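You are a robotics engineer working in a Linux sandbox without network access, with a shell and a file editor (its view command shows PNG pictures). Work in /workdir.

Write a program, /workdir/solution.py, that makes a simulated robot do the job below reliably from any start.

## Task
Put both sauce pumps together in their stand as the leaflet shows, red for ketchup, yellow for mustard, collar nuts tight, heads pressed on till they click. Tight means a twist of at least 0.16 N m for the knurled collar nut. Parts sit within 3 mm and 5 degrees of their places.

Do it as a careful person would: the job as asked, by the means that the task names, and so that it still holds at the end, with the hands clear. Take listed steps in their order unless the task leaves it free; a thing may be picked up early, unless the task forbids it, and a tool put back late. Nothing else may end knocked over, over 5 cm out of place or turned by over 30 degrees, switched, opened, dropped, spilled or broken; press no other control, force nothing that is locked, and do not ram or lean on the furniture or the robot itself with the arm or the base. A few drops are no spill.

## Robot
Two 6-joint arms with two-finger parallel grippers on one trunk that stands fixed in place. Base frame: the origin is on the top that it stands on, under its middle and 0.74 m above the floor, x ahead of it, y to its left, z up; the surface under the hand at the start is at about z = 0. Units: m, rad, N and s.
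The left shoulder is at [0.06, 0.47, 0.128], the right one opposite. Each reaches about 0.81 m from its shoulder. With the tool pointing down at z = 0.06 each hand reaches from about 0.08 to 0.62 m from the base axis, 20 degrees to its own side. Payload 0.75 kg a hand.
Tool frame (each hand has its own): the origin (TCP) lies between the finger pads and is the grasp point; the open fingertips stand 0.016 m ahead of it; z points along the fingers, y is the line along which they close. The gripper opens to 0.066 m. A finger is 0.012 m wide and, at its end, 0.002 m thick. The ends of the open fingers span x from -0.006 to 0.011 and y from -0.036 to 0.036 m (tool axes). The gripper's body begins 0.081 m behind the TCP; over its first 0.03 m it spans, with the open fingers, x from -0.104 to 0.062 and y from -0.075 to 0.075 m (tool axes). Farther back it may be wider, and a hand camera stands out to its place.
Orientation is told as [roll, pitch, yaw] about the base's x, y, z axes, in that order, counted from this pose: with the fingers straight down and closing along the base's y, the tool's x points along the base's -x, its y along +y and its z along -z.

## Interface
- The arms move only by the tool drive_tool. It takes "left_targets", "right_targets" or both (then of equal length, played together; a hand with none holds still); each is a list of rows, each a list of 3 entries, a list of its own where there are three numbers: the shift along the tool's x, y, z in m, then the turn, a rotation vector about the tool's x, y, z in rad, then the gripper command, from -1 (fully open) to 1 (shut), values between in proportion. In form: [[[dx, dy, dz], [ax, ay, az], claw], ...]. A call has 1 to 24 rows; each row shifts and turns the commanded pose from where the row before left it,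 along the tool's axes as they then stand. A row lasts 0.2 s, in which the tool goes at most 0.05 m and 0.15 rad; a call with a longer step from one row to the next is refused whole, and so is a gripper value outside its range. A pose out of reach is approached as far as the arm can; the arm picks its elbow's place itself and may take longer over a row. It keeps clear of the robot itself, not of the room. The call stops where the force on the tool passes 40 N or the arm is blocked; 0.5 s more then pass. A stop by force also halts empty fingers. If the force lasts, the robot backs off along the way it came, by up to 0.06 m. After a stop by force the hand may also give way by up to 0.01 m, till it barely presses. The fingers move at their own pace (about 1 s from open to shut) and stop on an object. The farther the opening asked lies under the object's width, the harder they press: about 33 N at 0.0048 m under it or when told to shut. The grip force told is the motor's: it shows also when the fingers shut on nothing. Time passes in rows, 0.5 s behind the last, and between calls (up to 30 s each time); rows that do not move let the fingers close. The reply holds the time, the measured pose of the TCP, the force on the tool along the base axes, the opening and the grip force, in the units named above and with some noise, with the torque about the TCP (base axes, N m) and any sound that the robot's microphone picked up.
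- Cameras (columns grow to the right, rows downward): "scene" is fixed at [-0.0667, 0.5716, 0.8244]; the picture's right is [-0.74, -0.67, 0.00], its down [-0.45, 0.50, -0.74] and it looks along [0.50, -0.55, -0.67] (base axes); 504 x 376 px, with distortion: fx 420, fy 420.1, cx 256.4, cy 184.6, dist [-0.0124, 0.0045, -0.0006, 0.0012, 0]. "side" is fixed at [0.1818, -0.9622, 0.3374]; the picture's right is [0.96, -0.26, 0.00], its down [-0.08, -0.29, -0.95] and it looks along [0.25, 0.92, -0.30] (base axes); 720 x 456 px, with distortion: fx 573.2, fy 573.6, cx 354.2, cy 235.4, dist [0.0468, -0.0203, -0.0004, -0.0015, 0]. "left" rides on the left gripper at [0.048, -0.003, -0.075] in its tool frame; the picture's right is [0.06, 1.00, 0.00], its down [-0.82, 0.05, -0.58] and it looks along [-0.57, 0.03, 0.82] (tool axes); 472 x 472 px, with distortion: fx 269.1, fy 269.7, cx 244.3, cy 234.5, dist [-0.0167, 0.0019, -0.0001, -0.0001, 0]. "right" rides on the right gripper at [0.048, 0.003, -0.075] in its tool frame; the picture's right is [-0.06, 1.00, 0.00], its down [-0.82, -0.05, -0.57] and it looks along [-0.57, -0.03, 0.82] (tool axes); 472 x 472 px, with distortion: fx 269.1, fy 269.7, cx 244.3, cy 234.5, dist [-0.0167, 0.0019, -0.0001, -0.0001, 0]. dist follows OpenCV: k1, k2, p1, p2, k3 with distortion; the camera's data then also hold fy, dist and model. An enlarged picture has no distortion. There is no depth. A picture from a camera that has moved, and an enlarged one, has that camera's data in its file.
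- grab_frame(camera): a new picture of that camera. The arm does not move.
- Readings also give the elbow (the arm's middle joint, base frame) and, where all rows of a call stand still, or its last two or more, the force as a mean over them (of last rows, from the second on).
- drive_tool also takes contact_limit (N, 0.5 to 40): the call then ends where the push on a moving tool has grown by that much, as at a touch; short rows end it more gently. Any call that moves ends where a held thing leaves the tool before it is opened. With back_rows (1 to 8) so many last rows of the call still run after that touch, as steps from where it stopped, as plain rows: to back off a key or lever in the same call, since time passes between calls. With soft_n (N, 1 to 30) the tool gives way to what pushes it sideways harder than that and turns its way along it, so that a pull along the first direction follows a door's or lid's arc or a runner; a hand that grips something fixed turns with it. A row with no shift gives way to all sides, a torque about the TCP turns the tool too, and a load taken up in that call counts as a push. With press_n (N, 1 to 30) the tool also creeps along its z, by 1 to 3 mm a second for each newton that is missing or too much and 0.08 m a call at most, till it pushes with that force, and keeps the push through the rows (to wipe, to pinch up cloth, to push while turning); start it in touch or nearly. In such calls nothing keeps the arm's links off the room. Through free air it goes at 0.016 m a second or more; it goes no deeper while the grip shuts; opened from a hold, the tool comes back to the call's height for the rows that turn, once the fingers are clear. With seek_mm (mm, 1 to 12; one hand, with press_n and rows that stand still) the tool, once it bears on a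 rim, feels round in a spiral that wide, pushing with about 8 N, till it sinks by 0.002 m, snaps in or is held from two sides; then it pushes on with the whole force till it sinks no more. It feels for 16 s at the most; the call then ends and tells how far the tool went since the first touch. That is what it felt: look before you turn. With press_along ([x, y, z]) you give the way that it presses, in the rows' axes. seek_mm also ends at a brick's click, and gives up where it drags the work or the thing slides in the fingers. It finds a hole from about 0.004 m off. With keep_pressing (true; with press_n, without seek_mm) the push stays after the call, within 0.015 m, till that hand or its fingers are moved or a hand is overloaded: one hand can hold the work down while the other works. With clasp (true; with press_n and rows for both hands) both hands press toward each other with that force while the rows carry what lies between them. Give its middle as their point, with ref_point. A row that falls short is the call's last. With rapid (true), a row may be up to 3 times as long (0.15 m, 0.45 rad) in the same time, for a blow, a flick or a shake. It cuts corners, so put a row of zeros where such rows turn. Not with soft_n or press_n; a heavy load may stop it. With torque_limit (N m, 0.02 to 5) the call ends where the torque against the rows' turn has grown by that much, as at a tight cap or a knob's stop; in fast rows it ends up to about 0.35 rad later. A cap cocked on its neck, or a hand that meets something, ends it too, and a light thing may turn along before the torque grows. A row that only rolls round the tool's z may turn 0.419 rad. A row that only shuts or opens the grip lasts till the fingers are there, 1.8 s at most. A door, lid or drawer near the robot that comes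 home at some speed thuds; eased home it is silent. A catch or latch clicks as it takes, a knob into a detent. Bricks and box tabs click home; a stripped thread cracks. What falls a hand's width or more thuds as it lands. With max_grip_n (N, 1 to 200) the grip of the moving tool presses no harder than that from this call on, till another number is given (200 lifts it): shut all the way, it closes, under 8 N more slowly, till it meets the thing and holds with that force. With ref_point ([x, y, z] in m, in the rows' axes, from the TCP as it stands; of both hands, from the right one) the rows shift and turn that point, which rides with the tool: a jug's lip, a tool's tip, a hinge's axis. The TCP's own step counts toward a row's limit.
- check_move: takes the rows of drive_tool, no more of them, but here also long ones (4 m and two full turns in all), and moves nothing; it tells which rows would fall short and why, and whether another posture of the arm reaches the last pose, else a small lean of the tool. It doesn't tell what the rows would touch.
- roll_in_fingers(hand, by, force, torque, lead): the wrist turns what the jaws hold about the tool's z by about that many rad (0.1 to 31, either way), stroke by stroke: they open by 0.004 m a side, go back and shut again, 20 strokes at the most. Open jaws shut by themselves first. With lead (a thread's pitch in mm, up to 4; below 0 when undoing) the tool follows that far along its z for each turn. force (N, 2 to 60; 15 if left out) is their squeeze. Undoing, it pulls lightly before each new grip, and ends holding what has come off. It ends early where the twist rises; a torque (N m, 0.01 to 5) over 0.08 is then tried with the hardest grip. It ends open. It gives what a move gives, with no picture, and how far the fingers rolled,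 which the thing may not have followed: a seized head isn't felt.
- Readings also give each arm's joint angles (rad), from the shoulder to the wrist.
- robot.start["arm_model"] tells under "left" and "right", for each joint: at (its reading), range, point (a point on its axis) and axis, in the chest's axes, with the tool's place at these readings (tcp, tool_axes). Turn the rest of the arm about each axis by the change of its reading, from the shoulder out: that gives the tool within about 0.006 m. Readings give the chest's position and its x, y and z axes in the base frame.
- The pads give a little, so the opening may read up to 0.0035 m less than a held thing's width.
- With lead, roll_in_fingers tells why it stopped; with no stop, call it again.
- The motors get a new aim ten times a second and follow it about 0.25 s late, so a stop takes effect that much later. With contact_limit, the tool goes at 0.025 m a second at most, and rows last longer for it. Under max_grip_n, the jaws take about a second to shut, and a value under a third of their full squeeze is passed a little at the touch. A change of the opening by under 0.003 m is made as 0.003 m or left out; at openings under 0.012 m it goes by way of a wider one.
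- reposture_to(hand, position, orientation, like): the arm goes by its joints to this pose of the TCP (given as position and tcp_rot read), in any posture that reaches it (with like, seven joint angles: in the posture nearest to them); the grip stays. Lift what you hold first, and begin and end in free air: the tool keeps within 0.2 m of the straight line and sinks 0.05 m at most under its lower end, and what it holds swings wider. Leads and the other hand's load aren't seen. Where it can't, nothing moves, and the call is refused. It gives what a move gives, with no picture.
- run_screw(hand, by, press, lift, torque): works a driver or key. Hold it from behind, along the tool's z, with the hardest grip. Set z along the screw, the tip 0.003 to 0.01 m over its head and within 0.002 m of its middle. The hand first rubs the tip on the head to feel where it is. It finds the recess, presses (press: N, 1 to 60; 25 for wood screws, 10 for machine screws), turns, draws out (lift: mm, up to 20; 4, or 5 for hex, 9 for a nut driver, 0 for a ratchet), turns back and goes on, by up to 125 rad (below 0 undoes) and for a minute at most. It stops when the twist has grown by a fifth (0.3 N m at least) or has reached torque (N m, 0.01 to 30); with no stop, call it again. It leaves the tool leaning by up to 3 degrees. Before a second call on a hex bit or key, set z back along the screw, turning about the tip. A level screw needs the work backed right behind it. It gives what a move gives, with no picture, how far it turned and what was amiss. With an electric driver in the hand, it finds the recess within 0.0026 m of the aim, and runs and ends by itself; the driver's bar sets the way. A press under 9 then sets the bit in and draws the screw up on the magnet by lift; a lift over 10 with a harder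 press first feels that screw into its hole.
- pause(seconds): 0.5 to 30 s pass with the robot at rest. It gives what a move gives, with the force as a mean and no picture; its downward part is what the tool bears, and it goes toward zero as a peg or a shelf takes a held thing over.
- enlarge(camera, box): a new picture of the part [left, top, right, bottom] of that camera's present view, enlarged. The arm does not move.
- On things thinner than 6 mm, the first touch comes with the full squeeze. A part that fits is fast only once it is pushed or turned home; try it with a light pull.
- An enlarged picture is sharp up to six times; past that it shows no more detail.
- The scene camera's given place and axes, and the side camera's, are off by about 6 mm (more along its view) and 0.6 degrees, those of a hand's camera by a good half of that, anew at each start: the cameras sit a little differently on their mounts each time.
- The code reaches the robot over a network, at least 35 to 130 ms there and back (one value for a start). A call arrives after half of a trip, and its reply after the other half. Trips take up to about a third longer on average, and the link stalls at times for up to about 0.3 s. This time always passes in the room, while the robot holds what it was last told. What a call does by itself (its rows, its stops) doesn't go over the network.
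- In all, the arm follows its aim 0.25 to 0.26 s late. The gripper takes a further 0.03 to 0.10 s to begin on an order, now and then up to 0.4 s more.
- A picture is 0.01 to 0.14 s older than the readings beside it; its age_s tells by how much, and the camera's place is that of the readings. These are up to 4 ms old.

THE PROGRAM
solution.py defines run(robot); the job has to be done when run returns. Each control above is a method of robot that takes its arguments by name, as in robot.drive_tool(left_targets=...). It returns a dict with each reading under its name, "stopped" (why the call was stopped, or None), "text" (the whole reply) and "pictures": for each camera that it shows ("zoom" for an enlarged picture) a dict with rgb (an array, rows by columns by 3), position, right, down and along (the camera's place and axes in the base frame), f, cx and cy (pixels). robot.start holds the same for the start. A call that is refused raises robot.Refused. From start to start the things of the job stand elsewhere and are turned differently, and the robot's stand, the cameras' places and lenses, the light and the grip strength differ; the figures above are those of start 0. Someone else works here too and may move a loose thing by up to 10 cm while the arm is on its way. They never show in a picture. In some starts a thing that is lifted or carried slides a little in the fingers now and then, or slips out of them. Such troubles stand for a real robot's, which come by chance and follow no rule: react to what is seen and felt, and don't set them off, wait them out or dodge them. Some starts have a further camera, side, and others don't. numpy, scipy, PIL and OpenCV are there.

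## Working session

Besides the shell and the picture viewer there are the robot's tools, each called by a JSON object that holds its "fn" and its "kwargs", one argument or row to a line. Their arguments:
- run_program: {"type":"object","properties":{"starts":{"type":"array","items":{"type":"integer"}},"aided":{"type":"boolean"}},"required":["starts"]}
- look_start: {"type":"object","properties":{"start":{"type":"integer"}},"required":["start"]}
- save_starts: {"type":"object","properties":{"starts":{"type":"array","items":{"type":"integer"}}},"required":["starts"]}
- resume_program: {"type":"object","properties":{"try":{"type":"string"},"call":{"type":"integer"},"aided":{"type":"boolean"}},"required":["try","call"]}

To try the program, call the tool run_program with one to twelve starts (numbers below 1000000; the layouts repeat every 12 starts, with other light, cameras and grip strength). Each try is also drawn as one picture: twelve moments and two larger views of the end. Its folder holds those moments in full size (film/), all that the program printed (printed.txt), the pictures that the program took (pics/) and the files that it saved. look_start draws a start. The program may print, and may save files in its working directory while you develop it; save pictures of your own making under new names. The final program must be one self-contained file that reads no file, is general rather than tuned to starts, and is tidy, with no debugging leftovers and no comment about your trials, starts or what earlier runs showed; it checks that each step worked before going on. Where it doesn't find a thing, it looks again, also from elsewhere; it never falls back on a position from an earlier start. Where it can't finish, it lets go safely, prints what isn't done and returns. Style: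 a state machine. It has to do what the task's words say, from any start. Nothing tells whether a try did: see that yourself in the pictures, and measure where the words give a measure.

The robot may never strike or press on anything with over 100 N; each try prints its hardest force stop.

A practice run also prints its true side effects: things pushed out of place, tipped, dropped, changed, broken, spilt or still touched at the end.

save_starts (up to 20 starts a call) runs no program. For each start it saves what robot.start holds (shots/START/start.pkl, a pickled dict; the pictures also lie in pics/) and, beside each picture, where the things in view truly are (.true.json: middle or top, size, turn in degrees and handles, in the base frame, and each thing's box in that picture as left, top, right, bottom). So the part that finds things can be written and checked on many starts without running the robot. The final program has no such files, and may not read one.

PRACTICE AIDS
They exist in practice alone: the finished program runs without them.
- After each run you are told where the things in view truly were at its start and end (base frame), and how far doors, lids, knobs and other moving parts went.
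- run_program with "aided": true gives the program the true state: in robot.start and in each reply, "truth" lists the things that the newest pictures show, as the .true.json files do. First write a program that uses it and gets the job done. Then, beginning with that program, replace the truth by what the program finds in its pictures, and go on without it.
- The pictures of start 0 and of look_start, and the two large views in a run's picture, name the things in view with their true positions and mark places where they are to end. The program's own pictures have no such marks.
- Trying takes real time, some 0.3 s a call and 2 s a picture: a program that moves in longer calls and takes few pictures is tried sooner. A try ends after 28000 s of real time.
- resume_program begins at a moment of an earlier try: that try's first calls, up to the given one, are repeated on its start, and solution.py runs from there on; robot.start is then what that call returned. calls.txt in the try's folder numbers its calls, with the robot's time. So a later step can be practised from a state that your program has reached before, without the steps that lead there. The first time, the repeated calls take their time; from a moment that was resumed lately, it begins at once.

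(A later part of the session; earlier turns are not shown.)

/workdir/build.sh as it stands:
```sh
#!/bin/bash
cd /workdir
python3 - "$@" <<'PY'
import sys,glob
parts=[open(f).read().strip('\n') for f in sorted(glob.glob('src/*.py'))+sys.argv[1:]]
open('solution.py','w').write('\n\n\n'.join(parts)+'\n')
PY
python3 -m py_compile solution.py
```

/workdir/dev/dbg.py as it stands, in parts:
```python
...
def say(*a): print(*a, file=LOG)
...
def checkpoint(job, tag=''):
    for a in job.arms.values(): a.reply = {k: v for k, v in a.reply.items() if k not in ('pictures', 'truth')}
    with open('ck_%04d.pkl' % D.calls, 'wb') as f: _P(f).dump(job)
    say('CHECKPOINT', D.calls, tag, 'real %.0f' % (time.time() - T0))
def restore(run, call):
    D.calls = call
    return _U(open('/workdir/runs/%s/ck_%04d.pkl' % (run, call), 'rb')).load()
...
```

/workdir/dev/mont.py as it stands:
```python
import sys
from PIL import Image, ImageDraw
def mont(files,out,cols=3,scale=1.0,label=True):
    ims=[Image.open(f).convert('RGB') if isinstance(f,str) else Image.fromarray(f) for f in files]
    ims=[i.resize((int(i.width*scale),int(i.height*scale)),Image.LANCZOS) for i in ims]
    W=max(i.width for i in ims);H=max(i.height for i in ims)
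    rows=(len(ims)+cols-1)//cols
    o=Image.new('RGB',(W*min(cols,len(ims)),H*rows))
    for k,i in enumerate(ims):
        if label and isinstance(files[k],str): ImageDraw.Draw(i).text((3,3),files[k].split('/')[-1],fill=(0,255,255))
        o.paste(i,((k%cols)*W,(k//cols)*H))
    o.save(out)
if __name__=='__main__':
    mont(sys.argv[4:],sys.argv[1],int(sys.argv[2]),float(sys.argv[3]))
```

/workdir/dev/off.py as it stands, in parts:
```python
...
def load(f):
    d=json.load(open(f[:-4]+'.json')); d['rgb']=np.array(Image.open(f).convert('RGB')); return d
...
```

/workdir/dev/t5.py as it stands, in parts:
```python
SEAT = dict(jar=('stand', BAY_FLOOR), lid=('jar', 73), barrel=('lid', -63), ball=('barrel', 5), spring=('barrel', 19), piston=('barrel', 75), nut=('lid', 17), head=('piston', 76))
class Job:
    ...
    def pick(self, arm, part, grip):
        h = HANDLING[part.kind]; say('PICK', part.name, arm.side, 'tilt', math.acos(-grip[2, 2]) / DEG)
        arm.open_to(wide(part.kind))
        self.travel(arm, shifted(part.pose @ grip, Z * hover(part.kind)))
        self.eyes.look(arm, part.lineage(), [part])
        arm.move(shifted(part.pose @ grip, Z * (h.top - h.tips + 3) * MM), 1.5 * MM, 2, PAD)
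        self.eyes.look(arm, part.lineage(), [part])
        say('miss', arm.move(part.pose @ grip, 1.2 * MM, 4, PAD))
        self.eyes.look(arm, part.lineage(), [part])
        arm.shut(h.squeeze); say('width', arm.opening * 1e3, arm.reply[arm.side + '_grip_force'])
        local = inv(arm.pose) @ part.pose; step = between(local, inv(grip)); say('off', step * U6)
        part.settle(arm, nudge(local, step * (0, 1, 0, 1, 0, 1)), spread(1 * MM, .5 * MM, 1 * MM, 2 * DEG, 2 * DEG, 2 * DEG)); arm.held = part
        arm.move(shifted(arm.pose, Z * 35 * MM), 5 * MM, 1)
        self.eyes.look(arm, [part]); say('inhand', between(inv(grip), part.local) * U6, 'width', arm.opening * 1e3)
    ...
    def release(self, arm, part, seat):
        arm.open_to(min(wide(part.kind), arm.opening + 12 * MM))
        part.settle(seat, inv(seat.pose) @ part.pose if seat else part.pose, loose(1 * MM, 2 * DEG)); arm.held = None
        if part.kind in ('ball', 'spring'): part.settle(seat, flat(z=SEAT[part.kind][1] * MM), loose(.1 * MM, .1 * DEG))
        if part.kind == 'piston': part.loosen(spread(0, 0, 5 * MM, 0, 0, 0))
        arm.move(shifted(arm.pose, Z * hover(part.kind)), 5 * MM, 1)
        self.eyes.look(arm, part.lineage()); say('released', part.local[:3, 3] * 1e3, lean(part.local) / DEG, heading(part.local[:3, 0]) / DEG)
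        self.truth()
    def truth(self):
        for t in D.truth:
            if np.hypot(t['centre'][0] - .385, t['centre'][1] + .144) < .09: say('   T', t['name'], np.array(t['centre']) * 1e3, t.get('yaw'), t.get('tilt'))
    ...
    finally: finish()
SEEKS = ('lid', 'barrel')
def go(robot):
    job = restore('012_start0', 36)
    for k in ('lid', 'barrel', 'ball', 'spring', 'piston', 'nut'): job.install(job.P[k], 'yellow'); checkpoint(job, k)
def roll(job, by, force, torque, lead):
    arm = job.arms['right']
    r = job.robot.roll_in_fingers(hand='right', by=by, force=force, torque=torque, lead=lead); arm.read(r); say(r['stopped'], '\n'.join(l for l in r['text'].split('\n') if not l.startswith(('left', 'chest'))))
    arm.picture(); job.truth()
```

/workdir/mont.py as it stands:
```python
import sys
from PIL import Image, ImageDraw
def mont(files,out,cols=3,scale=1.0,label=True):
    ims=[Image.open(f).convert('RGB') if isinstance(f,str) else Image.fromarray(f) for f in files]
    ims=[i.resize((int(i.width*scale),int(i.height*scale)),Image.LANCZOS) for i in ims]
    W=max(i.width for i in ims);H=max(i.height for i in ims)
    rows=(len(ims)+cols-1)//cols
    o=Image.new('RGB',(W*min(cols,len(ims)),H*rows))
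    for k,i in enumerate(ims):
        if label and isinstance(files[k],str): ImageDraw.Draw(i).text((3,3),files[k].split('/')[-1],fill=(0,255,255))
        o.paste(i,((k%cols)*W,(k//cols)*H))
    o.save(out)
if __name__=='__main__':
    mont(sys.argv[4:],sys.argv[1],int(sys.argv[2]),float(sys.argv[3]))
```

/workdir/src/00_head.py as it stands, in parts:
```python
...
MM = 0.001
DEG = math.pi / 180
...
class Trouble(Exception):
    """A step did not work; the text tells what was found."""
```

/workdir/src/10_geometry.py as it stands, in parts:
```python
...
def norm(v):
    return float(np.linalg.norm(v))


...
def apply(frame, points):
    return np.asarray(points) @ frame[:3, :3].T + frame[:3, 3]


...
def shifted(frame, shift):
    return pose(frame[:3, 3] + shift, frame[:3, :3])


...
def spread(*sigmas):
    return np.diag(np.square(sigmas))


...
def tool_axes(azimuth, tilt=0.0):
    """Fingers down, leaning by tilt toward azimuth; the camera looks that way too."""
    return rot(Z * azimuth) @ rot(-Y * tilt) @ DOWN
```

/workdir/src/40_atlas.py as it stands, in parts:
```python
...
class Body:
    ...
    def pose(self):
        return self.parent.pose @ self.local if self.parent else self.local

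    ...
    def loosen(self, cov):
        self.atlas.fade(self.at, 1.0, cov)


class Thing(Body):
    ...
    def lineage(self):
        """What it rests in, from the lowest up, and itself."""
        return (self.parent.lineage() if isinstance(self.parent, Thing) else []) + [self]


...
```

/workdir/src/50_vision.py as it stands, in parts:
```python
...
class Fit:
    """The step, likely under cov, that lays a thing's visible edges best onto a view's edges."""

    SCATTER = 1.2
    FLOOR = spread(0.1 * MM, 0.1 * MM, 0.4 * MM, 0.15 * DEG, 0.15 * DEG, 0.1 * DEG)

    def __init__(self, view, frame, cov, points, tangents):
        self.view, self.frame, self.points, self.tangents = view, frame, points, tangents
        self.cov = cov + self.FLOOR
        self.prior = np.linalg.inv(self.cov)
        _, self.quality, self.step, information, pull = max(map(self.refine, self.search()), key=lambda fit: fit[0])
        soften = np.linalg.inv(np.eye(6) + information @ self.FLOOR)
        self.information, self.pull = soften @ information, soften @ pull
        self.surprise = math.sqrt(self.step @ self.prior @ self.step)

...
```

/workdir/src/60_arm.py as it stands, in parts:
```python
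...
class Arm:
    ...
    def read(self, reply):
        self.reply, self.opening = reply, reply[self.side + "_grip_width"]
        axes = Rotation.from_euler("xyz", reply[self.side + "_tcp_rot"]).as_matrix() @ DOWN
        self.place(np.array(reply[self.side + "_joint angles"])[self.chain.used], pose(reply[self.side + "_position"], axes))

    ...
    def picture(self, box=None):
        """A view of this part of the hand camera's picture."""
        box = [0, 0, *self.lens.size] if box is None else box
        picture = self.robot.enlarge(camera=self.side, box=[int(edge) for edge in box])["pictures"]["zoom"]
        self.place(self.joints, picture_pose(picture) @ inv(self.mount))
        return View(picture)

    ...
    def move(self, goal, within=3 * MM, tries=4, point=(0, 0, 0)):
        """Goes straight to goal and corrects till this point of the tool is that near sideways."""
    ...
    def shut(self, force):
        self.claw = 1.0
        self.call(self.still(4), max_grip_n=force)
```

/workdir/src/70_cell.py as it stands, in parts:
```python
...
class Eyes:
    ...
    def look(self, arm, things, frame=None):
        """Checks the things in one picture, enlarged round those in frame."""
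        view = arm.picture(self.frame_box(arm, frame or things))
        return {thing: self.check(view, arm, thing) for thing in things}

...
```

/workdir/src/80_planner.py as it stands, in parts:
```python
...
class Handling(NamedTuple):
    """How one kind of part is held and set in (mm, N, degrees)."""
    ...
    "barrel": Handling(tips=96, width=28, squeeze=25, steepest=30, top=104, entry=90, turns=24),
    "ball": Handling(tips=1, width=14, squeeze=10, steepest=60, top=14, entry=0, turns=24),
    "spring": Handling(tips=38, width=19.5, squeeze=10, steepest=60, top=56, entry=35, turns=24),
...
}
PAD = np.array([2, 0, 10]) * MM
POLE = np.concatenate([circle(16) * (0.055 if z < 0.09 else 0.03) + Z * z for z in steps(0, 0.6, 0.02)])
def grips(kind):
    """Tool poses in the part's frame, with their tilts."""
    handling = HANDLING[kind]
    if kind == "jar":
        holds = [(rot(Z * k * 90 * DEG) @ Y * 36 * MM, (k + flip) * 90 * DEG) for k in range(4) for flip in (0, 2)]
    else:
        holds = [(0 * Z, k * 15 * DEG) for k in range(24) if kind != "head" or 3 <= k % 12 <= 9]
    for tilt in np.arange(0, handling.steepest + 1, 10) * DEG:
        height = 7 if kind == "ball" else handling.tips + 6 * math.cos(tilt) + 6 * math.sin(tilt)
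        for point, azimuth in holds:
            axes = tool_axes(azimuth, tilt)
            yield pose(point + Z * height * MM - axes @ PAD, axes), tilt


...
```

```bash
cd /workdir && cut -c1-330 runs/013_start0/log.txt | grep -v "drive \[" | grep -v unseen | grep -v "stand  " | head -150
```

```text
PICK lid R right tilt 0.0
  ov001 c39 r x1.8 lid R         n154 q0.88 b5 s1.0 [ 0.6  0.4 -0.1 -0.  -0.1 -0.2]
  ov002 c41 r x1.7 lid R         n146 q0.92 b3 s0.8 [-0.1 -0.1 -0.4 -0.  -0.1 -0.1]
miss 0.00023457197451043617
  ov003 c44 r x1.5 lid R         n140 q0.92 b3 s0.6 [ 0.2 -0.2 -0.1  0.  -0.  -0.1]
width 34.9 19.7
off [-0.3  0.3  0.  -0.  -0.  -0.1]
  ov004 c47 r x1.5 lid R         n130 q0.90 b6 s0.2 [-0.1  0.  -0.1  0.1 -0.3  0.1]
inhand [ 0.3 -0.  -0.1  0.2  0.1  0.3] width 34.9
PLACE lid R
  ov005 c49 r x1.3 lid R         n131 q0.85 b4 s0.2 [ 0.  -0.1 -0.1  0.1 -0.1 -0. ]
  ov006 c52 r x1.5 lid R         n131 q0.88 b1 s0.8 [-0.   0.1  0.1 -0.1  0.1 -0. ]
align 0.39514739127277204 [ 0.   0.1 10.1] lean 0.28169000264500654
SEEK real 34.61037254333496 82.3 stopped in row 2 (right hand): it sank and bears again, or is held from two sides; the commanded pose is now the measured one [-1.8, -2.4, -0.1] ['the right tool went since the first touch: [-0.004, -0.0065, -0.0074]', 'stopped in row 2 (right hand): it sank and bears again, or is held from two s
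height -0.026395828270700528
      F 53 [0.3929, -0.1996, 0.109] [-1.8, -2.4, -0.1] ['the right tool went since the first touch: [-0.004, -0.0065, -0.0074]', 'stopped in row 2 (right hand): it sank and bears again, or is held from two sides; the commanded pose is now the measured one']
  ov007 c54 r x1.5 lid R         n131 q0.88 b4 s2.9 [ 0.2  1.1 -1.1  0.5 -0.5  1.6]
inhand [-0.1  0.1 -1.3 -0.3  0.5  1.9] at [ 3.7 -1.1 74.4]
  ov008 c57 r x1.3 lid R         n151 q0.85 b5 s2.1 [ 1.7  0.3  1.3  0.6 -1.2 -0.7]
released [ 2.5 -1.5 73.8] 0.33307129514915856 -0.06492385759707248
   T pump stand [ 375. -144.   21.] -85.0 0
   T sauce jar [ 390. -200.   49.] -85.0 0
   T jar lid [ 389. -201.   96.] -85.0 0
CHECKPOINT 57 lid real 124
PICK barrel R right tilt 0.0
  ov009 c60 r x4.0 barrel R      n135 q0.82 b10 s1.7 [ 1.2  1.3 -0.6 -0.1 -0.1 -0. ]
  ov010 c62 r x3.9 barrel R      n137 q0.77 b6 s0.5 [ 0.1 -0.1 -0.2  0.  -0.   0. ]
miss 0.00029873397812009363
  ov011 c65 r x3.5 barrel R      n139 q0.78 b6 s0.2 [ 0.   0.1  0.  -0.  -0.  -0. ]
width 27.3 21.8
off [-1.1 -0.1  0.4 -0.1 -0.2  0. ]
  ov012 c68 r x2.7 barrel R      n149 q0.87 b24 s0.4 [ 0.   0.3  0.3 -0.2 -0.1  0. ]
inhand [ 0.7 -0.  -0.4  0.1  0.   0. ] width 27.3
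PLACE barrel R
  ov013 c70 r x1.8 lid R         n115 q0.91 b1 s1.1 [-0.1  0.2  0.7  0.1 -0.  -0.1]
  ov013 c70 r x1.8 barrel R      n148 q0.84 b12 s0.3 [-0.1 -0.1  0.1  0.  -0.1 -0. ]
  ov014 c75 r x1.9 lid R         n113 q0.96 b1 s0.9 [-0.1  0.2  0.2 -0.1  0.  -0. ]
  ov014 c75 r x1.9 barrel R      n148 q0.87 b2 s0.1 [ 0. -0.  0. -0.  0. -0.]
align 0.7567079208473285 [ 0.3 -0.3 93.2] lean 0.38024360212829067
SEEK real 35.54451847076416 121.0 None [2.2, 1.9, 2.2] [] [ 3.8  1.2 21.9]
height 21.936633216855142
      F 76 [0.3947, -0.1964, 0.1514] [2.2, 1.9, 2.2] []
  ov015 c77 r x1.8 lid R         n99 q0.55 b2 s3.7 [-0.8  0.4  1.   0.1  0.4  0.1]
  ov015 c77 r x1.8 barrel R      n102 q0.85 b14 s0.7 [-0.  -0.3 -0.2  0.2 -0.  -0. ]
inhand [ 1.1 -0.2 -0.2  0.2  0.3  0.1] at [ -0.8   3.3 -40.9]
  ov016 c79 r x1.8 lid R         n112 q0.89 b1 s6.3 [-1.4  0.8  0.7  0.   0.3  0. ]
  ov016 c79 r x1.8 barrel R      n137 q0.85 b13 s0.6 [ 0.2 -0.3 -0.2  0.2  0.1  0.1]
  ov017 c84 r x2.0 lid R         n110 q0.88 b1 s4.0 [-0.8  0.6  0.3 -0.1  0.  -0. ]
  ov017 c84 r x2.0 barrel R      n149 q0.85 b2 s0.7 [-0.  -0.2 -0.2  0.1  0.  -0. ]
align 0.9595457775282189 [-1.2 -0.8 93.9] lean 0.22010234909382329
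  ov018 c89 r x2.0 lid R         n114 q0.88 b1 s2.7 [-0.4  0.3  0.3 -0.  -0.1  0. ]
  ov018 c89 r x2.0 barrel R      n149 q0.87 b2 s0.8 [ 0.  -0.1 -0.2  0.1  0.1 -0. ]
align 0.16975297988001248 [-1.   0.4 93. ] lean 0.23312510742872192
  ov019 c94 r x2.0 lid R         n111 q0.92 b1 s3.2 [-0.6  0.4  0.2  0.   0.1 -0. ]
  ov019 c94 r x2.0 barrel R      n148 q0.88 b2 s0.6 [ 0.  -0.1 -0.1  0.1  0.  -0. ]
align 1.0035212312503574 [ 0.7 -0.3 94.1] lean 0.42957525603087543
height 0.17059288725433663
      F 95 [0.3951, -0.1962, 0.2208] [7.8, 6.2, 3.2] []
      F 96 [0.3949, -0.1958, 0.2166] [8.7, 5.9, 3.2] []
      F 97 [0.3947, -0.1951, 0.2124] [8.2, 6.8, 1.8] []
      F 98 [0.3944, -0.1953, 0.1984] [7.4, 7.4, 2.5] []
      F 99 [0.3949, -0.1953, 0.1854] [4.5, 4.1, 2.3] []
      F 100 [0.3949, -0.1964, 0.1727] [1.9, 1.8, 2.4] []
      F 101 [0.3945, -0.1972, 0.161] [1.9, 1.0, 2.6] []
      F 102 [0.3946, -0.1971, 0.1489] [1.1, 0.0, 2.1] []
      F 103 [0.3932, -0.1964, 0.1358] [1.9, 1.6, 2.1] []
      F 104 [0.3933, -0.1962, 0.1333] [1.7, 0.2, 2.0] []
      F 105 [0.3932, -0.1962, 0.13] [0.1, 1.6, 1.9] []
      F 106 [0.3937, -0.1958, 0.1297] [-0.6, -1.0, 5.7] []
      F 107 [0.3936, -0.1957, 0.1296] [4.8, 4.0, 6.4] []
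  ov020 c108 r x1.7 lid R         n85 q0.91 b2 s3.7 [-0.9  0.2  0.8  0.2  0.2  0.1]
  ov020 c108 r x1.7 barrel R      n102 q0.87 b13 s0.8 [-0.  -0.3 -0.3  0.3  0.  -0. ]
inhand [ 2.2 -0.1 -0.2  0.1  0.9 -0.1] at [ -0.7   0.3 -63.1]
  ov021 c111 r x1.6 lid R         n101 q0.93 b1 s2.3 [-0.4  0.4  0.1  0.1  0.   0. ]
  ov021 c111 r x1.6 barrel R      n113 q0.84 b13 s1.8 [-0.1  1.2 -1.5  0.5  0.   0. ]
released [  0.2  -0.6 -62.9] 0.29349675938395914 -120.06651072347205
   T pump stand [ 375. -144.   21.] -85.0 0
   T sauce jar [ 391. -200.   49.] -85.0 0
   T jar lid [ 392. -200.   96.] -85.0 0
   T pump barrel [ 391. -200.   71.] -25.0 0
CHECKPOINT 111 barrel real 253
PICK ball R right tilt 0.0
  ov022 c115 r x4.0 rack R        n48 q0.73 b7 s1.9 [-1.   1.4  0.4 -0.   0.   0. ]
  ov022 c115 r x4.0 ball R        n28 q0.88 b4 s1.6 [-0.2 -0.3  1.  -0.   0.1  0. ]
  ov023 c117 r x4.0 rack R        n38 q0.75 b6 s2.2 [-0.2  0.4 -1.4  0.1  0.  -0. ]
  ov023 c117 r x4.0 ball R        n27 q0.93 b3 s2.2 [-0.2  0.1  1.1  0.1  0.1  0. ]
miss 0.0009385004253183604
  ov024 c119 r x4.0 rack R        n14 q0.66 b5 s1.0 [-0.   0.1 -0.6  0.   0.   0. ]
  ov024 c119 r x4.0 ball R        n25 q0.94 b4 s1.8 [-0.1  0.2  0.9  0.1 -0.   0. ]
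width 12.8 9.1
off [ 1.3  0.3  0.5 -0.2  0.4  0.1]
  ov025 c122 r x4.0 ball R        n21 q0.93 b10 s0.5 [ 0.  -0.3 -0.5 -0.2 -0.1 -0.1]
inhand [-0.9  0.1 -0.6  0.1 -0.6 -0. ] width 12.8
PLACE ball R
  ov026 c125 r x1.5 lid R         n85 q0.95 b1 s2.4 [-0.4  0.4  0.5  0.1  0.2  0. ]
  ov026 c125 r x1.5 barrel R      n106 q0.85 b1 s0.7 [-0.   0.1 -0.3 -0.   0.1  0. ]
  ov026 c125 r x1.5 ball R        n21 q0.86 b5 s0.9 [ 0.   1.   0.3  0.2 -0.  -0. ]
  ov027 c130 r x4.0 lid R         n15 q0.73 b6 s0.7 [ 0.2  0.2  0.4 -0.   0.   0. ]
  ov027 c130 r x4.0 barrel R      n50 q0.75 b5 s1.1 [ 0.3 -0.2 -0.3 -0.   0.   0.1]
  ov027 c130 r x4.0 ball R        n21 q0.95 b2 s0.8 [ 0.1  0.  -0.6 -0.  -0.  -0. ]
align 0.5671572999118972 [ 0.3 -0.6  3.5] lean 0.4962508316342591
  ov028 c133 r x1.5 lid R         n98 q0.95 b1 s1.3 [-0.2  0.2  0.1  0.   0.   0.1]
  ov028 c133 r x1.5 barrel R      n115 q0.83 b1 s0.4 [-0.   0.1 -0.1  0.   0.  -0. ]
released [0. 0. 5.] 0.0 0.0
   T pump stand [ 375. -144.   21.] -85.0 0
   T sauce jar [ 391. -200.   49.] -85.0 0
   T jar lid [ 392. -200.   96.] -85.0 0
   T pump barrel [ 391. -200.   71.] -25.0 0
   T valve ball [ 391. -200.   29.] 61.0 54
CHECKPOINT 133 ball real 299
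PICK spring R right tilt 0.0
  ov029 c137 r x4.0 rack R        n27 q0.15 b6 s0.4 [ 0.3  0.1  0.1 -0.   0.  -0. ]
  ov029 c137 r x4.0 spring R      n60 q0.04 b8 s0.5 [ 0.2 -0.3 -0.1 -0.1  0.1  0. ]
  ov030 c139 r x4.0 rack R        n22 q0.17 b6 s1.7 [ 1.2  0.7  0.1 -0.   0.1 -0. ]
  ov030 c139 r x4.0 spring R      n60 q0.03 b9 s0.6 [ 0.3 -0.2  0.2  0.1 -0.1 -0.1]
miss 0.0010918378281667281
  ov031 c142 r x4.0 spring R      n54 q0.11 b12 s1.3 [-0.6 -0.4 -0.5 -0.4 -0.2 -0.1]
width 0.0 16.2
off [-0.6  0.1  3.   0.  -0.1 -0.1]
  ov032 c145 r x4.0 spring R      n23 q0.09 b9 s1.9 [-0.4 -0.7 -0.4 -1.3  2.2  1.8]
inhand [ 0.6 -0.  -3.   0.   0.1  0. ] width 0.0
PLACE spring R
  ov033 c148 r x1.7 lid R         n94 q0.92 b1 s2.4 [-0.4  0.5  0.2  0.1  0.2  0.1]
  ov033 c148 r x1.7 barrel R      n87 q0.89 b1 s0.4 [-0.   0.1 -0.   0.   0.1  0. ]
  ov033 c148 r x1.7 spring R      n23 q0.00 b5 s0.0 [0. 0. 0. 0. 0. 0.]
  ov034 c151 r x4.0 lid R         n21 q0.82 b5 s0.8 [ 0.4 -0.1 -0.2 -0.   0.1  0. ]
  ov034 c151 r x4.0 barrel R      n82 q0.82 b3 s0.6 [-0.   0.1 -0.3 -0.1 -0.  -0. ]
align 0.45109957062287154 [ 0.5  0.5 37.7] lean 0.42432673904870427
height 3.9951301872439005
      F 152 [0.3946, -0.1956, 0.1728] [6.5, 7.0, 1.9] []
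      F 153 [0.3944, -0.1962, 0.1668] [6.8, 6.4, 1.9] []
      F 154 [0.3944, -0.1964, 0.1633] [4.7, 4.5, 1.9] []
      F 155 [0.3942, -0.1963, 0.1543] [-0.3, 1.1, 1.9] []
      F 156 [0.3946, -0.196, 0.1424] [0.7, 1.1, 3.2] []
      F 157 [0.3946, -0.196, 0.1424] [-0.6, -0.9, 2.0] []
  ov035 c158 r x4.0 barrel R      n59 q0.78 b9 s0.4 [ 0.2  0.   0.2 -0.   0.1  0. ]
inhand [ 0.6 -0.  -3.   0.   0.1  0. ] at [-0.4 -0.3 73.2]
  ov036 c161 r x1.5 lid R         n93 q0.94 b1 s1.4 [-0.2  0.3  0.1  0.   0.   0. ]
  ov036 c161 r x1.5 barrel R      n114 q0.83 b1 s0.4 [-0.   0.  -0.1  0.   0.   0. ]
released [ 0.  0. 19.] 0.0 0.0
   T pump stand [ 375. -144.   21.] -85.0 0
   T sauce jar [ 391. -200.   49.] -85.0 0
   T jar lid [ 392. -200.   96.] -85.0 0
   T pump barrel [ 391. -200.   71.] -25.0 0
   T valve ball [ 391. -200.   29.] 61.0 54
CHECKPOINT 161 spring real 344
PICK piston R right tilt 0.0
  ov037 c164 r x4.0 rack R        n37 q0.32 b5 s1.2 [-0.6 -0.6 -0.3  0.  -0.1  0.1]
  ov037 c164 r x4.0 piston R      n100 q0.05 b7 s1.2 [-0.3 -0.6 -0.4 -0.1  0.1  0.1]
  ov038 c167 r x4.0 rack R        n25 q0.28 b5 s1.0 [-0.6 -0.5 -0.1  0.  -0.  -0. ]
```

```bash
cd /workdir && python3 mont.py v/a.png 3 0.55 runs/013_start0/ov/022.jpg runs/013_start0/ov/024.jpg runs/013_start0/ov/025.jpg runs/013_start0/ov/027.jpg runs/013_start0/ov/028.jpg runs/013_start0/ov/029.jpg; cat runs/013_start0/printed.txt | head; python3 - <<'E'
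import pickle,numpy as np
mv,DR=pickle.load(open('/workdir/runs/013_start0/moves.pkl','rb'))
for c,k,a,r in mv:
    if 111<c<140: print(c,r['t'],len(a.get('right_targets',[])),r['right_position'],r['right_tcp_rot'],r['right_force'],r['right_grip_width'],[l for l in r['text'].split('\n') if not l.startswith(('left','right','chest','t:'))])
E
```

```text
Traceback (most recent call last):
  File "solution.py", line 1257, in run
    try: go(robot)
         ~~^^^^^^^
  File "solution.py", line 1262, in go
    for k in ('lid', 'barrel', 'ball', 'spring', 'piston', 'nut'): job.install(job.P[k], 'yellow'); checkpoint(job, k)
112 157.8 3 [0.3922, -0.1966, 0.1645] [-0.056, -0.002, 1.119] [0.8, 1.1, -3.7] 0.0342 []
113 163.4 24 [0.4828, -0.2976, 0.1291] [-0.005, -0.056, -0.787] [1.1, 0.1, 3.3] 0.0342 []
114 166.2 11 [0.5021, -0.3468, 0.0726] [0.016, -0.054, -1.562] [0.7, 0.6, 3.4] 0.0342 []
116 167.6 3 [0.4989, -0.3486, 0.0484] [0.019, -0.054, -1.569] [1.5, 0.8, 2.7] 0.0342 []
118 168.9 3 [0.5, -0.3475, 0.0315] [0.023, -0.049, -1.562] [0.6, 0.4, 2.4] 0.0342 []
120 171.9 4 [0.4994, -0.347, 0.0304] [0.021, -0.042, -1.56] [0.8, 1.4, 1.9] 0.0128 []
121 173.5 5 [0.4987, -0.3473, 0.0613] [0.012, -0.044, -1.56] [-0.5, 0.5, -5.3] 0.0128 []
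123 179.5 24 [0.4128, -0.2347, 0.1686] [-0.056, -0.03, 0.257] [-6.1, -3.9, -2.4] 0.0128 []
124 181.9 9 [0.3942, -0.1967, 0.175] [-0.065, 0.007, 0.846] [-5.1, -5.5, -2.5] 0.0128 []
126 183.7 5 [0.3931, -0.1962, 0.1443] [-0.059, 0.004, 0.862] [0.8, 1.1, 3.0] 0.0128 []
127 184.7 2 [0.3941, -0.1977, 0.1437] [-0.059, 0.004, 0.862] [1.5, 1.1, 2.4] 0.0128 []
128 185.7 2 [0.3942, -0.1976, 0.1437] [-0.059, 0.004, 0.862] [-0.3, -0.9, 1.7] 0.0128 []
129 186.7 2 [0.3941, -0.1975, 0.1437] [-0.059, 0.004, 0.864] [-0.6, -1.2, 1.4] 0.0128 []
131 188.3 3 [0.3937, -0.1971, 0.1437] [-0.059, 0.004, 0.864] [-2.6, -0.7, 0.7] 0.0248 ['heard: thud']
132 189.9 5 [0.3929, -0.1956, 0.1772] [-0.059, 0.007, 0.86] [1.0, 1.0, -4.4] 0.0248 []
134 191.7 3 [0.3929, -0.1956, 0.1773] [-0.059, 0.005, 0.86] [0.2, -0.5, -4.6] 0.0399 []
135 197.8 24 [0.4836, -0.4399, 0.1597] [-0.028, -0.037, -1.0] [-0.9, 0.6, 2.7] 0.0399 []
136 199.3 4 [0.5017, -0.4346, 0.0981] [-0.021, -0.037, -1.047] [2.1, -0.1, 3.3] 0.0399 []
138 200.6 3 [0.5031, -0.4378, 0.0822] [-0.028, -0.038, -1.039] [1.0, -0.5, 3.3] 0.0399 []
```

View /workdir/v/a.png

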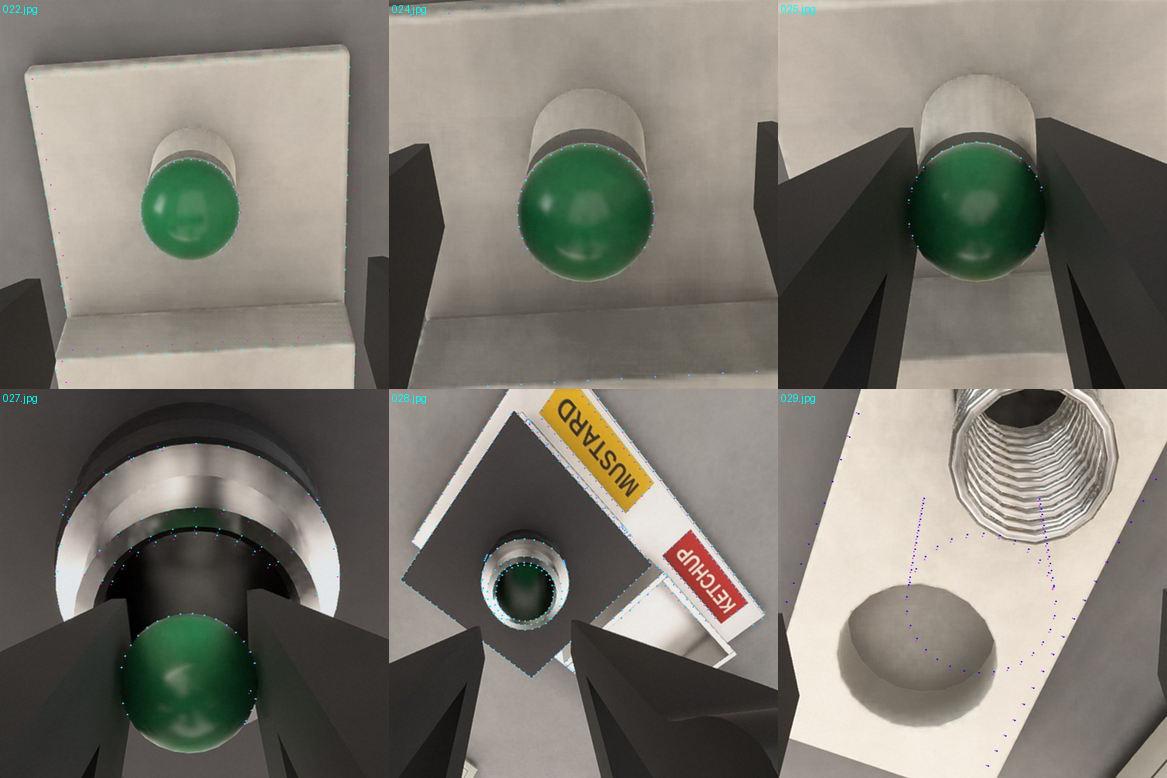

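```bash
cd /workdir && ls runs/013_start0/film runs/012_start0/film | head -40; python3 - <<'E'
import pickle,numpy as np,glob,json
for run in ('012','013'):
    for f in sorted(glob.glob(f'/workdir/runs/{run}_start0/pics/*.true.json'))[::1]:
        t=json.load(open(f)); 
        s=[(x['name'][:12],x['centre'],x['yaw']) for x in t['things'] if x['name'] in('pump spring','yellow piston') and x['centre'][1]<-.2]
        if s: print(run,f.split('/')[-1],s)
E
ls runs/013_start0/pics | head
```

```text
runs/012_start0/film:
00_0s.png
01_15s.png
02_34s.png
03_46s.png
04_63s.png
05_74s.png
06_90s.png
07_102s.png
08_128s.png
09_144s.png
10_170s.png
11_185s.png

runs/013_start0/film:
00_0s.png
01_15s.png
02_34s.png
03_46s.png
04_64s.png
05_91s.png
06_121s.png
07_135s.png
08_163s.png
09_184s.png
10_220s.png
11_239s.png
044_zoom.json
044_zoom.png
048_zoom.json
048_zoom.png
050_zoom.json
050_zoom.png
053_zoom.json
053_zoom.png
057_zoom.json
057_zoom.png
```

View /workdir/runs/013_start0/film.png

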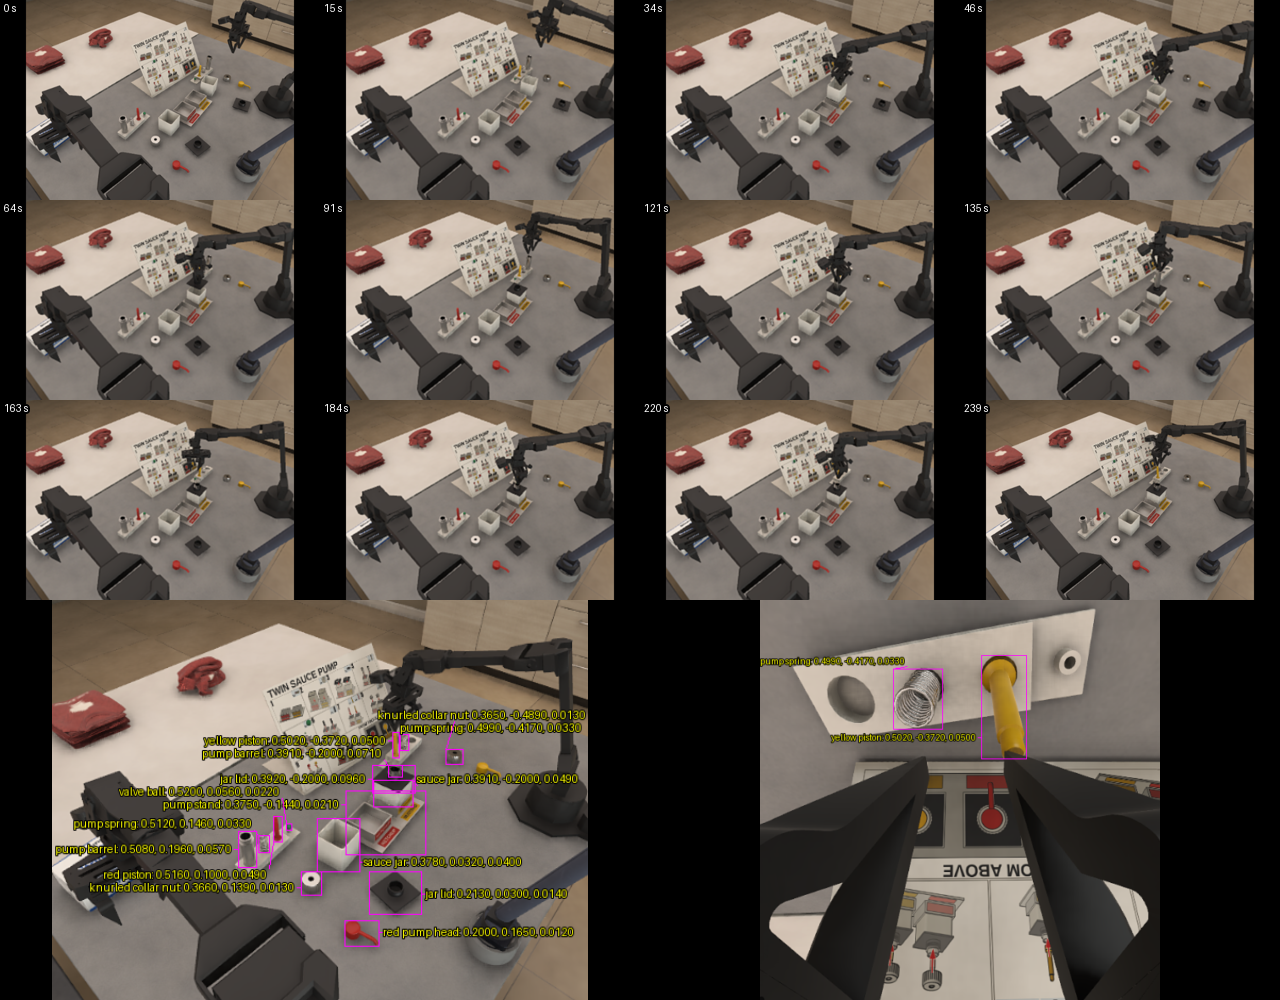

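```bash
cd /workdir
python3 - <<'E'
import re
p='src/50_vision.py'; s=open(p).read()
s=s.replace('''    SCATTER = 1.2
    FLOOR = spread(0.1 * MM, 0.1 * MM, 0.4 * MM, 0.15 * DEG, 0.15 * DEG, 0.1 * DEG)
''','''    SCATTER = 1.2
    FLOOR = spread(0.1 * MM, 0.1 * MM, 0.2 * MM, 0.15 * DEG, 0.15 * DEG, 0.1 * DEG)
    SIZE_ERROR = 0.15 * MM
''')
s=s.replace('''        self.cov = cov + self.FLOOR
''','''        farther = np.r_[apply(frame, points.mean(0)), 0, 0, 0] * self.SIZE_ERROR / norm(points.std(0))
        floor = self.FLOOR + np.outer(farther, farther)
        self.cov = cov + floor
''')
s=s.replace("information @ self.FLOOR)","information @ floor)")
open(p,'w').write(s)
p='src/80_planner.py'; s=open(p).read()
s=s.replace('''        height = 7 if kind == "ball" else handling.tips + 6 * math.cos(tilt) + 6 * math.sin(tilt)
        for point, azimuth in holds:
            axes = tool_axes(azimuth, tilt)
            yield pose(point + Z * height * MM - axes @ PAD, axes), tilt''','''        height = handling.tips + 6 * math.cos(tilt) + 6 * math.sin(tilt)
        for point, azimuth in holds:
            axes = tool_axes(azimuth, tilt)
            yield pose(Z * 7 * MM - axes @ TIP if kind == "ball" else point + Z * height * MM - axes @ PAD, axes), tilt''')
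s=s.replace("PAD = np.array([2, 0, 10]) * MM","PAD, TIP = np.array([(2, 0, 10), (2.5, 0, 13)]) * MM")
s=s.replace('"ball": Handling(tips=1,','"ball": Handling(tips=4,')
open(p,'w').write(s)
s=open('dev/t5.py').read()
s=s.replace("SEEKS = ('lid', 'barrel')","SEEKS = ()").replace("restore('012_start0', 36)","restore('013_start0', 111)").replace("('lid', 'barrel', 'ball', 'spring', 'piston', 'nut'): job","('ball', 'spring', 'piston', 'nut'): job").replace("ball=('barrel', 5)","ball=('barrel', 3.5)")
s=s.replace("        arm.shut(h.squeeze);","        if not self.eyes.look(arm, [part])[part]: raise Trouble('lost')\n        arm.shut(h.squeeze);")
s=s.replace("        self.eyes.look(arm, part.lineage(), [part])\n        arm.move(shifted(part.pose @ grip, Z * (h.top","        if not self.eyes.look(arm, part.lineage(), [part])[part]: raise Trouble('lost')\n        arm.move(shifted(part.pose @ grip, Z * (h.top")
s=s.replace("        self.eyes.look(arm, part.lineage(), [part])\n        if not self","        if not self")
s=s.replace("        if part.kind == 'piston': part.loosen(spread(0, 0, 5 * MM, 0, 0, 0))","        if part.kind == 'piston': part.loosen(spread(0, 0, 5 * MM, 0, 0, 0))\n        for t in seat.lineage()[1:]: t.loosen(spread(.7 * MM, .7 * MM, 0, 0, 0, .5 * DEG))")
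open('dev/t5.py','w').write(s)
E
./build.sh dev/dbg.py dev/t5.py
```

```text
(no output)
```

{"fn": "resume_program", "kwargs": {
  "try": "013_start0",
  "call": 111,
  "aided": true
}}

```text
start 0: the program ran to its end; ended at 289 s after 109 calls; force stops 0; side effects: sp collar1 is still touched; picture: runs/014_start0/film.png
truly, at the start (base frame, m): pump stand middle [0.375, -0.144, 0.021], turned -85.0 degrees; sauce jar middle [0.378, 0.032, 0.04], turned -84.0 degrees; jar lid middle [0.213, 0.03, 0.014], turned -100.0 degrees; pump barrel middle [0.508, 0.196, 0.057], turned -85.0 degrees; valve ball middle [0.52, 0.056, 0.022], turned -85.0 degrees; pump spring middle [0.512, 0.146, 0.033], turned -85.0 degrees; red piston middle [0.516, 0.1, 0.049], turned -85.0 degrees; sauce jar middle [0.391, -0.323, 0.04], turned -77.0 degrees; jar lid middle [0.191, -0.341, 0.014], turned -76.0 degrees; pump barrel middle [0.502, -0.486, 0.057], turned -89.0 degrees; valve ball middle [0.498, -0.346, 0.022], turned -89.0 degrees; pump spring middle [0.501, -0.436, 0.033], turned -89.0 degrees; yellow piston middle [0.5, -0.39, 0.049], turned -89.0 degrees; knurled collar nut middle [0.366, 0.139, 0.013], turned -64.0 degrees; red pump head middle [0.2, 0.165, 0.012], turned -80.0 degrees; knurled collar nut middle [0.365, -0.489, 0.013], turned -108.0 degrees
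truly, at the end (base frame, m): pump stand middle [0.375, -0.144, 0.021], turned -85.0 degrees; sauce jar middle [0.378, 0.032, 0.04], turned -84.0 degrees; jar lid middle [0.213, 0.03, 0.014], turned -100.0 degrees; pump barrel middle [0.508, 0.196, 0.057], turned -85.0 degrees; valve ball middle [0.52, 0.056, 0.022], turned -85.0 degrees; pump spring middle [0.512, 0.146, 0.033], turned -85.0 degrees; red piston middle [0.516, 0.1, 0.049], turned -85.0 degrees; sauce jar middle [0.391, -0.2, 0.049], turned -85.0 degrees; jar lid middle [0.391, -0.2, 0.095], turned -85.0 degrees; pump barrel middle [0.391, -0.2, 0.071], turned -24.0 degrees; valve ball middle [0.391, -0.2, 0.029], turned -92.0 degrees; pump spring middle [0.392, -0.2, 0.051], turned -4.0 degrees; yellow piston middle [0.392, -0.2, 0.124], turned -45.0 degrees; knurled collar nut middle [0.366, 0.139, 0.013], turned -64.0 degrees; red pump head middle [0.2, 0.165, 0.012], turned -80.0 degrees; knurled collar nut middle [0.391, -0.2, 0.122], turned -69.0 degrees
```

```bash
cd /workdir && sed -n '/PICK spring/,$p' runs/014_start0/log.txt | cut -c1-150 | grep -v "drive \[" | grep -v unseen | grep -v "stand  " | grep -v "lid R  " | grep -v " T \(pump stand\|sauce\|jar\|valve\|pump barrel\)"; grep -n CHECK runs/014_start0/log.txt
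```

```text
PICK spring R right tilt 0.0
  ov008 c133 r x4.0 rack R        n28 q0.96 b6 s1.4 [-0.8  0.  -0.9 -0.   0.  -0.1]
  ov008 c133 r x4.0 spring R      n60 q0.82 b6 s2.2 [-0.9  0.  -0.5 -0.1 -0.1 -0.1]
  ov009 c136 r x4.0 rack R        n22 q0.99 b4 s0.9 [-0.2  0.1 -0.8 -0.   0.  -0. ]
  ov009 c136 r x4.0 spring R      n60 q0.82 b4 s2.5 [-0.   0.5 -1.8 -0.1  0.4  0.2]
miss 0.0009755583936586789
  ov010 c138 r x4.0 spring R      n57 q0.76 b6 s2.0 [ 0.3 -0.5 -0.5 -0.   0.3  0.1]
width 19.3 8.3
off [ 0.9 -0.9  1.   0.1  0.2 -0.2]
  ov011 c141 r x4.0 spring R      n64 q0.83 b20 s1.1 [ 0.5  0.1 -0.7 -0.1  0.3  0.1]
inhand [-0.8  0.5 -1.4 -0.3 -0.3 -0. ] width 19.3
PLACE spring R
  ov012 c143 r x1.5 barrel R      n89 q0.81 b1 s0.4 [-0.   0.1 -0.4  0.1  0.   0. ]
  ov012 c143 r x1.5 spring R      n65 q0.77 b6 s1.3 [-0.4 -0.4  0.5  0.6 -0.4 -0.5]
  ov013 c147 r x3.2 barrel R      n82 q0.81 b3 s0.3 [ 0.   0.1 -0.5  0.   0.  -0. ]
  ov013 c147 r x3.2 spring R      n62 q0.73 b2 s2.4 [ 0.3  0.1 -0.5 -0.4  0.8 -0.3]
align 0.32671315295481856 [ 0.3  0.6 38.5] lean 0.7038770284564438
height 5.651869383318909
      F 148 [0.3936, -0.1981, 0.1737] [2.7, 2.4, 3.3] []
      F 149 [0.3939, -0.1975, 0.1716] [0.4, 1.9, 3.0] []
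      F 150 [0.394, -0.1975, 0.1688] [1.2, 0.7, 2.7] []
      F 151 [0.3938, -0.198, 0.1573] [0.0, 1.2, 3.2] []
      F 152 [0.3942, -0.1975, 0.1455] [1.0, 0.2, 2.9] []
      F 153 [0.3932, -0.1984, 0.1434] [3.7, 3.4, 2.0] []
  ov014 c154 r x3.6 barrel R      n47 q0.81 b4 s0.9 [ 0.2  0.1 -0.7  0.  -0.   0. ]
  ov014 c154 r x3.6 spring R      n41 q0.72 b16 s0.3 [-0.   0.  -0.3  0.   0.1 -0. ]
inhand [-0.5  0.3 -1.3 -0.1  0.  -1. ] at [ 0.8  1.3 72.8]
  ov015 c157 r x1.4 jar R         n17 q0.99 b2 s1.6 [ 0.7 -0.9 -0.9  0.   0.1 -0.1]
  ov015 c157 r x1.4 barrel R      n114 q0.85 b2 s0.5 [-0.   0.3 -0.5  0.   0.   0. ]
released [ 0.  0. 19.] 0.0 0.0
   T pump spring [ 391. -201.   51.] -2.0 0
CHECKPOINT 157 spring real 260
PICK piston R right tilt 0.0
  ov016 c160 r x4.0 rack R        n31 q0.89 b5 s1.0 [-0.2 -0.5 -0.7  0.1 -0.  -0. ]
  ov016 c160 r x4.0 piston R      n100 q0.78 b4 s3.2 [ 0.4  0.6 -3.2 -0.   0.1  0.1]
  ov017 c163 r x4.0 rack R        n25 q0.96 b3 s0.7 [-0.3 -0.1 -0.1  0.1 -0.  -0. ]
  ov017 c163 r x4.0 piston R      n100 q0.78 b3 s1.5 [ 0.1  0.2 -1.2 -0.1  0.  -0. ]
miss 0.0006453400388036878
  ov018 c167 r x3.2 piston R      n100 q0.78 b6 s1.1 [-0.1 -0.2 -0.8 -0.1 -0.  -0. ]
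width 10.7 19.1
off [-0.2  0.1  0.5 -0.1  0.1 -0.2]
  ov019 c170 r x2.8 piston R      n92 q0.69 b18 s0.8 [-0.3 -0.3  0.7 -0.1 -0.2 -0.2]
inhand [ 0.2 -0.2  0.   0.3 -0.1 -0. ] width 10.7
PLACE piston R
  ov020 c172 r x1.7 barrel R      n81 q0.76 b1 s0.5 [ 0.   0.3 -0.6  0.1  0.   0. ]
  ov020 c172 r x1.7 piston R      n92 q0.80 b8 s0.6 [ 0.3 -0.1  0.1 -0.1  0.2  0.2]
  ov021 c176 r x2.7 barrel R      n79 q0.84 b2 s0.2 [-0.   0.  -0.3  0.  -0.  -0. ]
  ov021 c176 r x2.7 piston R      n90 q0.68 b2 s0.5 [ 0.   0.1 -0.2 -0.1 -0.1  0.1]
align 0.3558075413044119 [-0.   0.4 32.5] lean 0.4185616014769348
height -14.5641716775399
      F 177 [0.3954, -0.1955, 0.1969] [3.6, 3.7, 2.3] []
      F 178 [0.3949, -0.196, 0.1934] [6.0, 5.5, 2.9] []
      F 179 [0.3953, -0.1959, 0.1888] [4.4, 3.5, 2.9] []
      F 180 [0.3953, -0.1968, 0.1803] [0.1, 1.5, 2.1] []
      F 181 [0.3961, -0.1965, 0.1726] [0.5, 1.2, 3.7] []
      F 182 [0.3951, -0.1968, 0.1694] [1.2, 1.3, 2.7] []
      F 183 [0.3956, -0.1967, 0.167] [1.2, 0.9, 3.8] []
      F 184 [0.3958, -0.1966, 0.164] [0.8, 0.2, 3.0] []
      F 185 [0.3944, -0.1965, 0.1602] [0.9, 0.9, 2.9] []
      F 186 [0.3947, -0.1965, 0.1573] [1.5, 0.6, 3.4] []
      F 187 [0.3949, -0.1964, 0.1542] [0.6, 1.2, 2.7] []
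      F 188 [0.3956, -0.1961, 0.1525] [-0.1, -0.5, 3.9] []
      F 189 [0.3955, -0.1961, 0.1525] [0.8, 0.8, 1.5] []
  ov022 c190 r x2.8 barrel R      n66 q0.86 b3 s1.2 [ 0.2 -0.2 -0.  -0.1 -0.1  0. ]
  ov022 c190 r x2.8 piston R      n42 q0.81 b19 s0.8 [-0.4 -0.1 -0.1  0.1 -0.2 -0.2]
inhand [ 0.3 -0.3 -0.   0.4 -0.1  0. ] at [ 0.4  0.2 60.3]
  ov023 c193 r x1.5 barrel R      n100 q0.68 b2 s1.3 [-0.2  0.9 -0.3  0.1  0.  -0. ]
  ov023 c193 r x1.5 piston R      n52 q0.78 b10 s1.1 [ 0.3  2.7 -4.7 -0.3  0.   0. ]
released [ 0.7  0.9 64.9] 0.2746074841025685 -29.9628589131747
   T pump spring [ 392. -200.   51.] -2.0 0
   T yellow piston [ 392. -199.  123.] -55.0 0
CHECKPOINT 193 piston real 320
PICK nut R right tilt 0.0
  ov024 c196 r x3.9 nut R         n92 q0.84 b8 s0.5 [-0.3  0.3  0.3 -0.   0.  -0.1]
  ov025 c198 r x3.7 nut R         n92 q0.86 b5 s0.8 [-0.2 -0.2 -0.1  0.1  0.1  0. ]
miss 2.6828783287928467e-05
  ov026 c200 r x3.0 nut R         n92 q0.78 b6 s0.5 [-0.2 -0.2 -0.   0.   0.1 -0. ]
width 44.3 18.8
off [0.9 0.2 1.  0.1 0.  0.2]
  ov027 c203 r x2.9 nut R         n92 q0.75 b11 s0.3 [ 0.1  0.   0.2 -0.4  0.2  0. ]
inhand [-1.   0.1 -0.9 -0.2 -0.5 -0.1] width 44.3
PLACE nut R
  ov028 c205 r x1.6 nut R         n92 q0.84 b5 s0.1 [-0.  -0.   0.  -0.  -0.1 -0. ]
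  ov029 c210 r x1.7 nut R         n92 q0.85 b1 s0.1 [-0.  0.  0. -0. -0. -0.]
align 0.4869008883206034 [ 0.6  0.4 75.9] lean 0.5166319759237309
height 9.49848348857614
      F 211 [0.3944, -0.1961, 0.1907] [7.7, 6.8, 2.0] []
      F 212 [0.3953, -0.1976, 0.1869] [7.5, 5.7, 1.6] []
      F 213 [0.395, -0.1979, 0.1832] [6.0, 5.2, 0.6] []
      F 214 [0.3951, -0.1972, 0.1717] [0.2, 0.6, 2.3] []
      F 215 [0.3944, -0.1976, 0.1598] [1.8, 0.4, 3.0] []
      F 216 [0.3943, -0.1973, 0.1487] [1.1, -0.1, 2.7] []
      F 217 [0.3945, -0.1973, 0.1366] [1.1, 0.1, 3.0] []
      F 218 [0.3955, -0.1962, 0.1293] [1.1, 1.0, 14.1] []
      F 219 [0.3953, -0.1963, 0.1294] [-0.4, -1.0, 5.0] []
  ov030 c220 r x1.6 nut R         n62 q0.89 b5 s2.0 [ 0.  -0.9 -0.9 -0.1 -0.1 -0.1]
inhand [ 0.   0.1 -0.8  0.1 -0.5 -0.2] at [-0.3  0.4 26.7]
CHECKPOINT 220 nut real 377
43:CHECKPOINT 129 ball real 205
108:CHECKPOINT 157 spring real 260
190:CHECKPOINT 193 piston real 320
243:CHECKPOINT 220 nut real 377
```

```bash
cd /workdir
python3 - <<'E'
s=open('dev/t5.py').read()
a=s.index("def go(robot)")
s=s[:a]+'''def go(robot):
    job = restore('014_start0', 220)
    for i in range(5):
        t = time.time(); r = roll(job, 6.3, 15, .25, 3); say('real', time.time() - t)
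        if 'twist' in r['text'] or r['stopped']: break
    checkpoint(job, 'screwed')
def roll(job, by, force, torque, lead):
    arm = job.arms['right']
    r = job.robot.roll_in_fingers(hand='right', by=by, force=force, torque=torque, lead=lead); arm.read(r); say(r['stopped'], list(r), '\\n'.join(l for l in r['text'].split('\\n') if not l.startswith(('left', 'chest'))))
    arm.picture(); job.truth(); return r
'''
open('dev/t6.py','w').write(s)
E
./build.sh dev/dbg.py dev/t6.py
```

```text
(no output)
```

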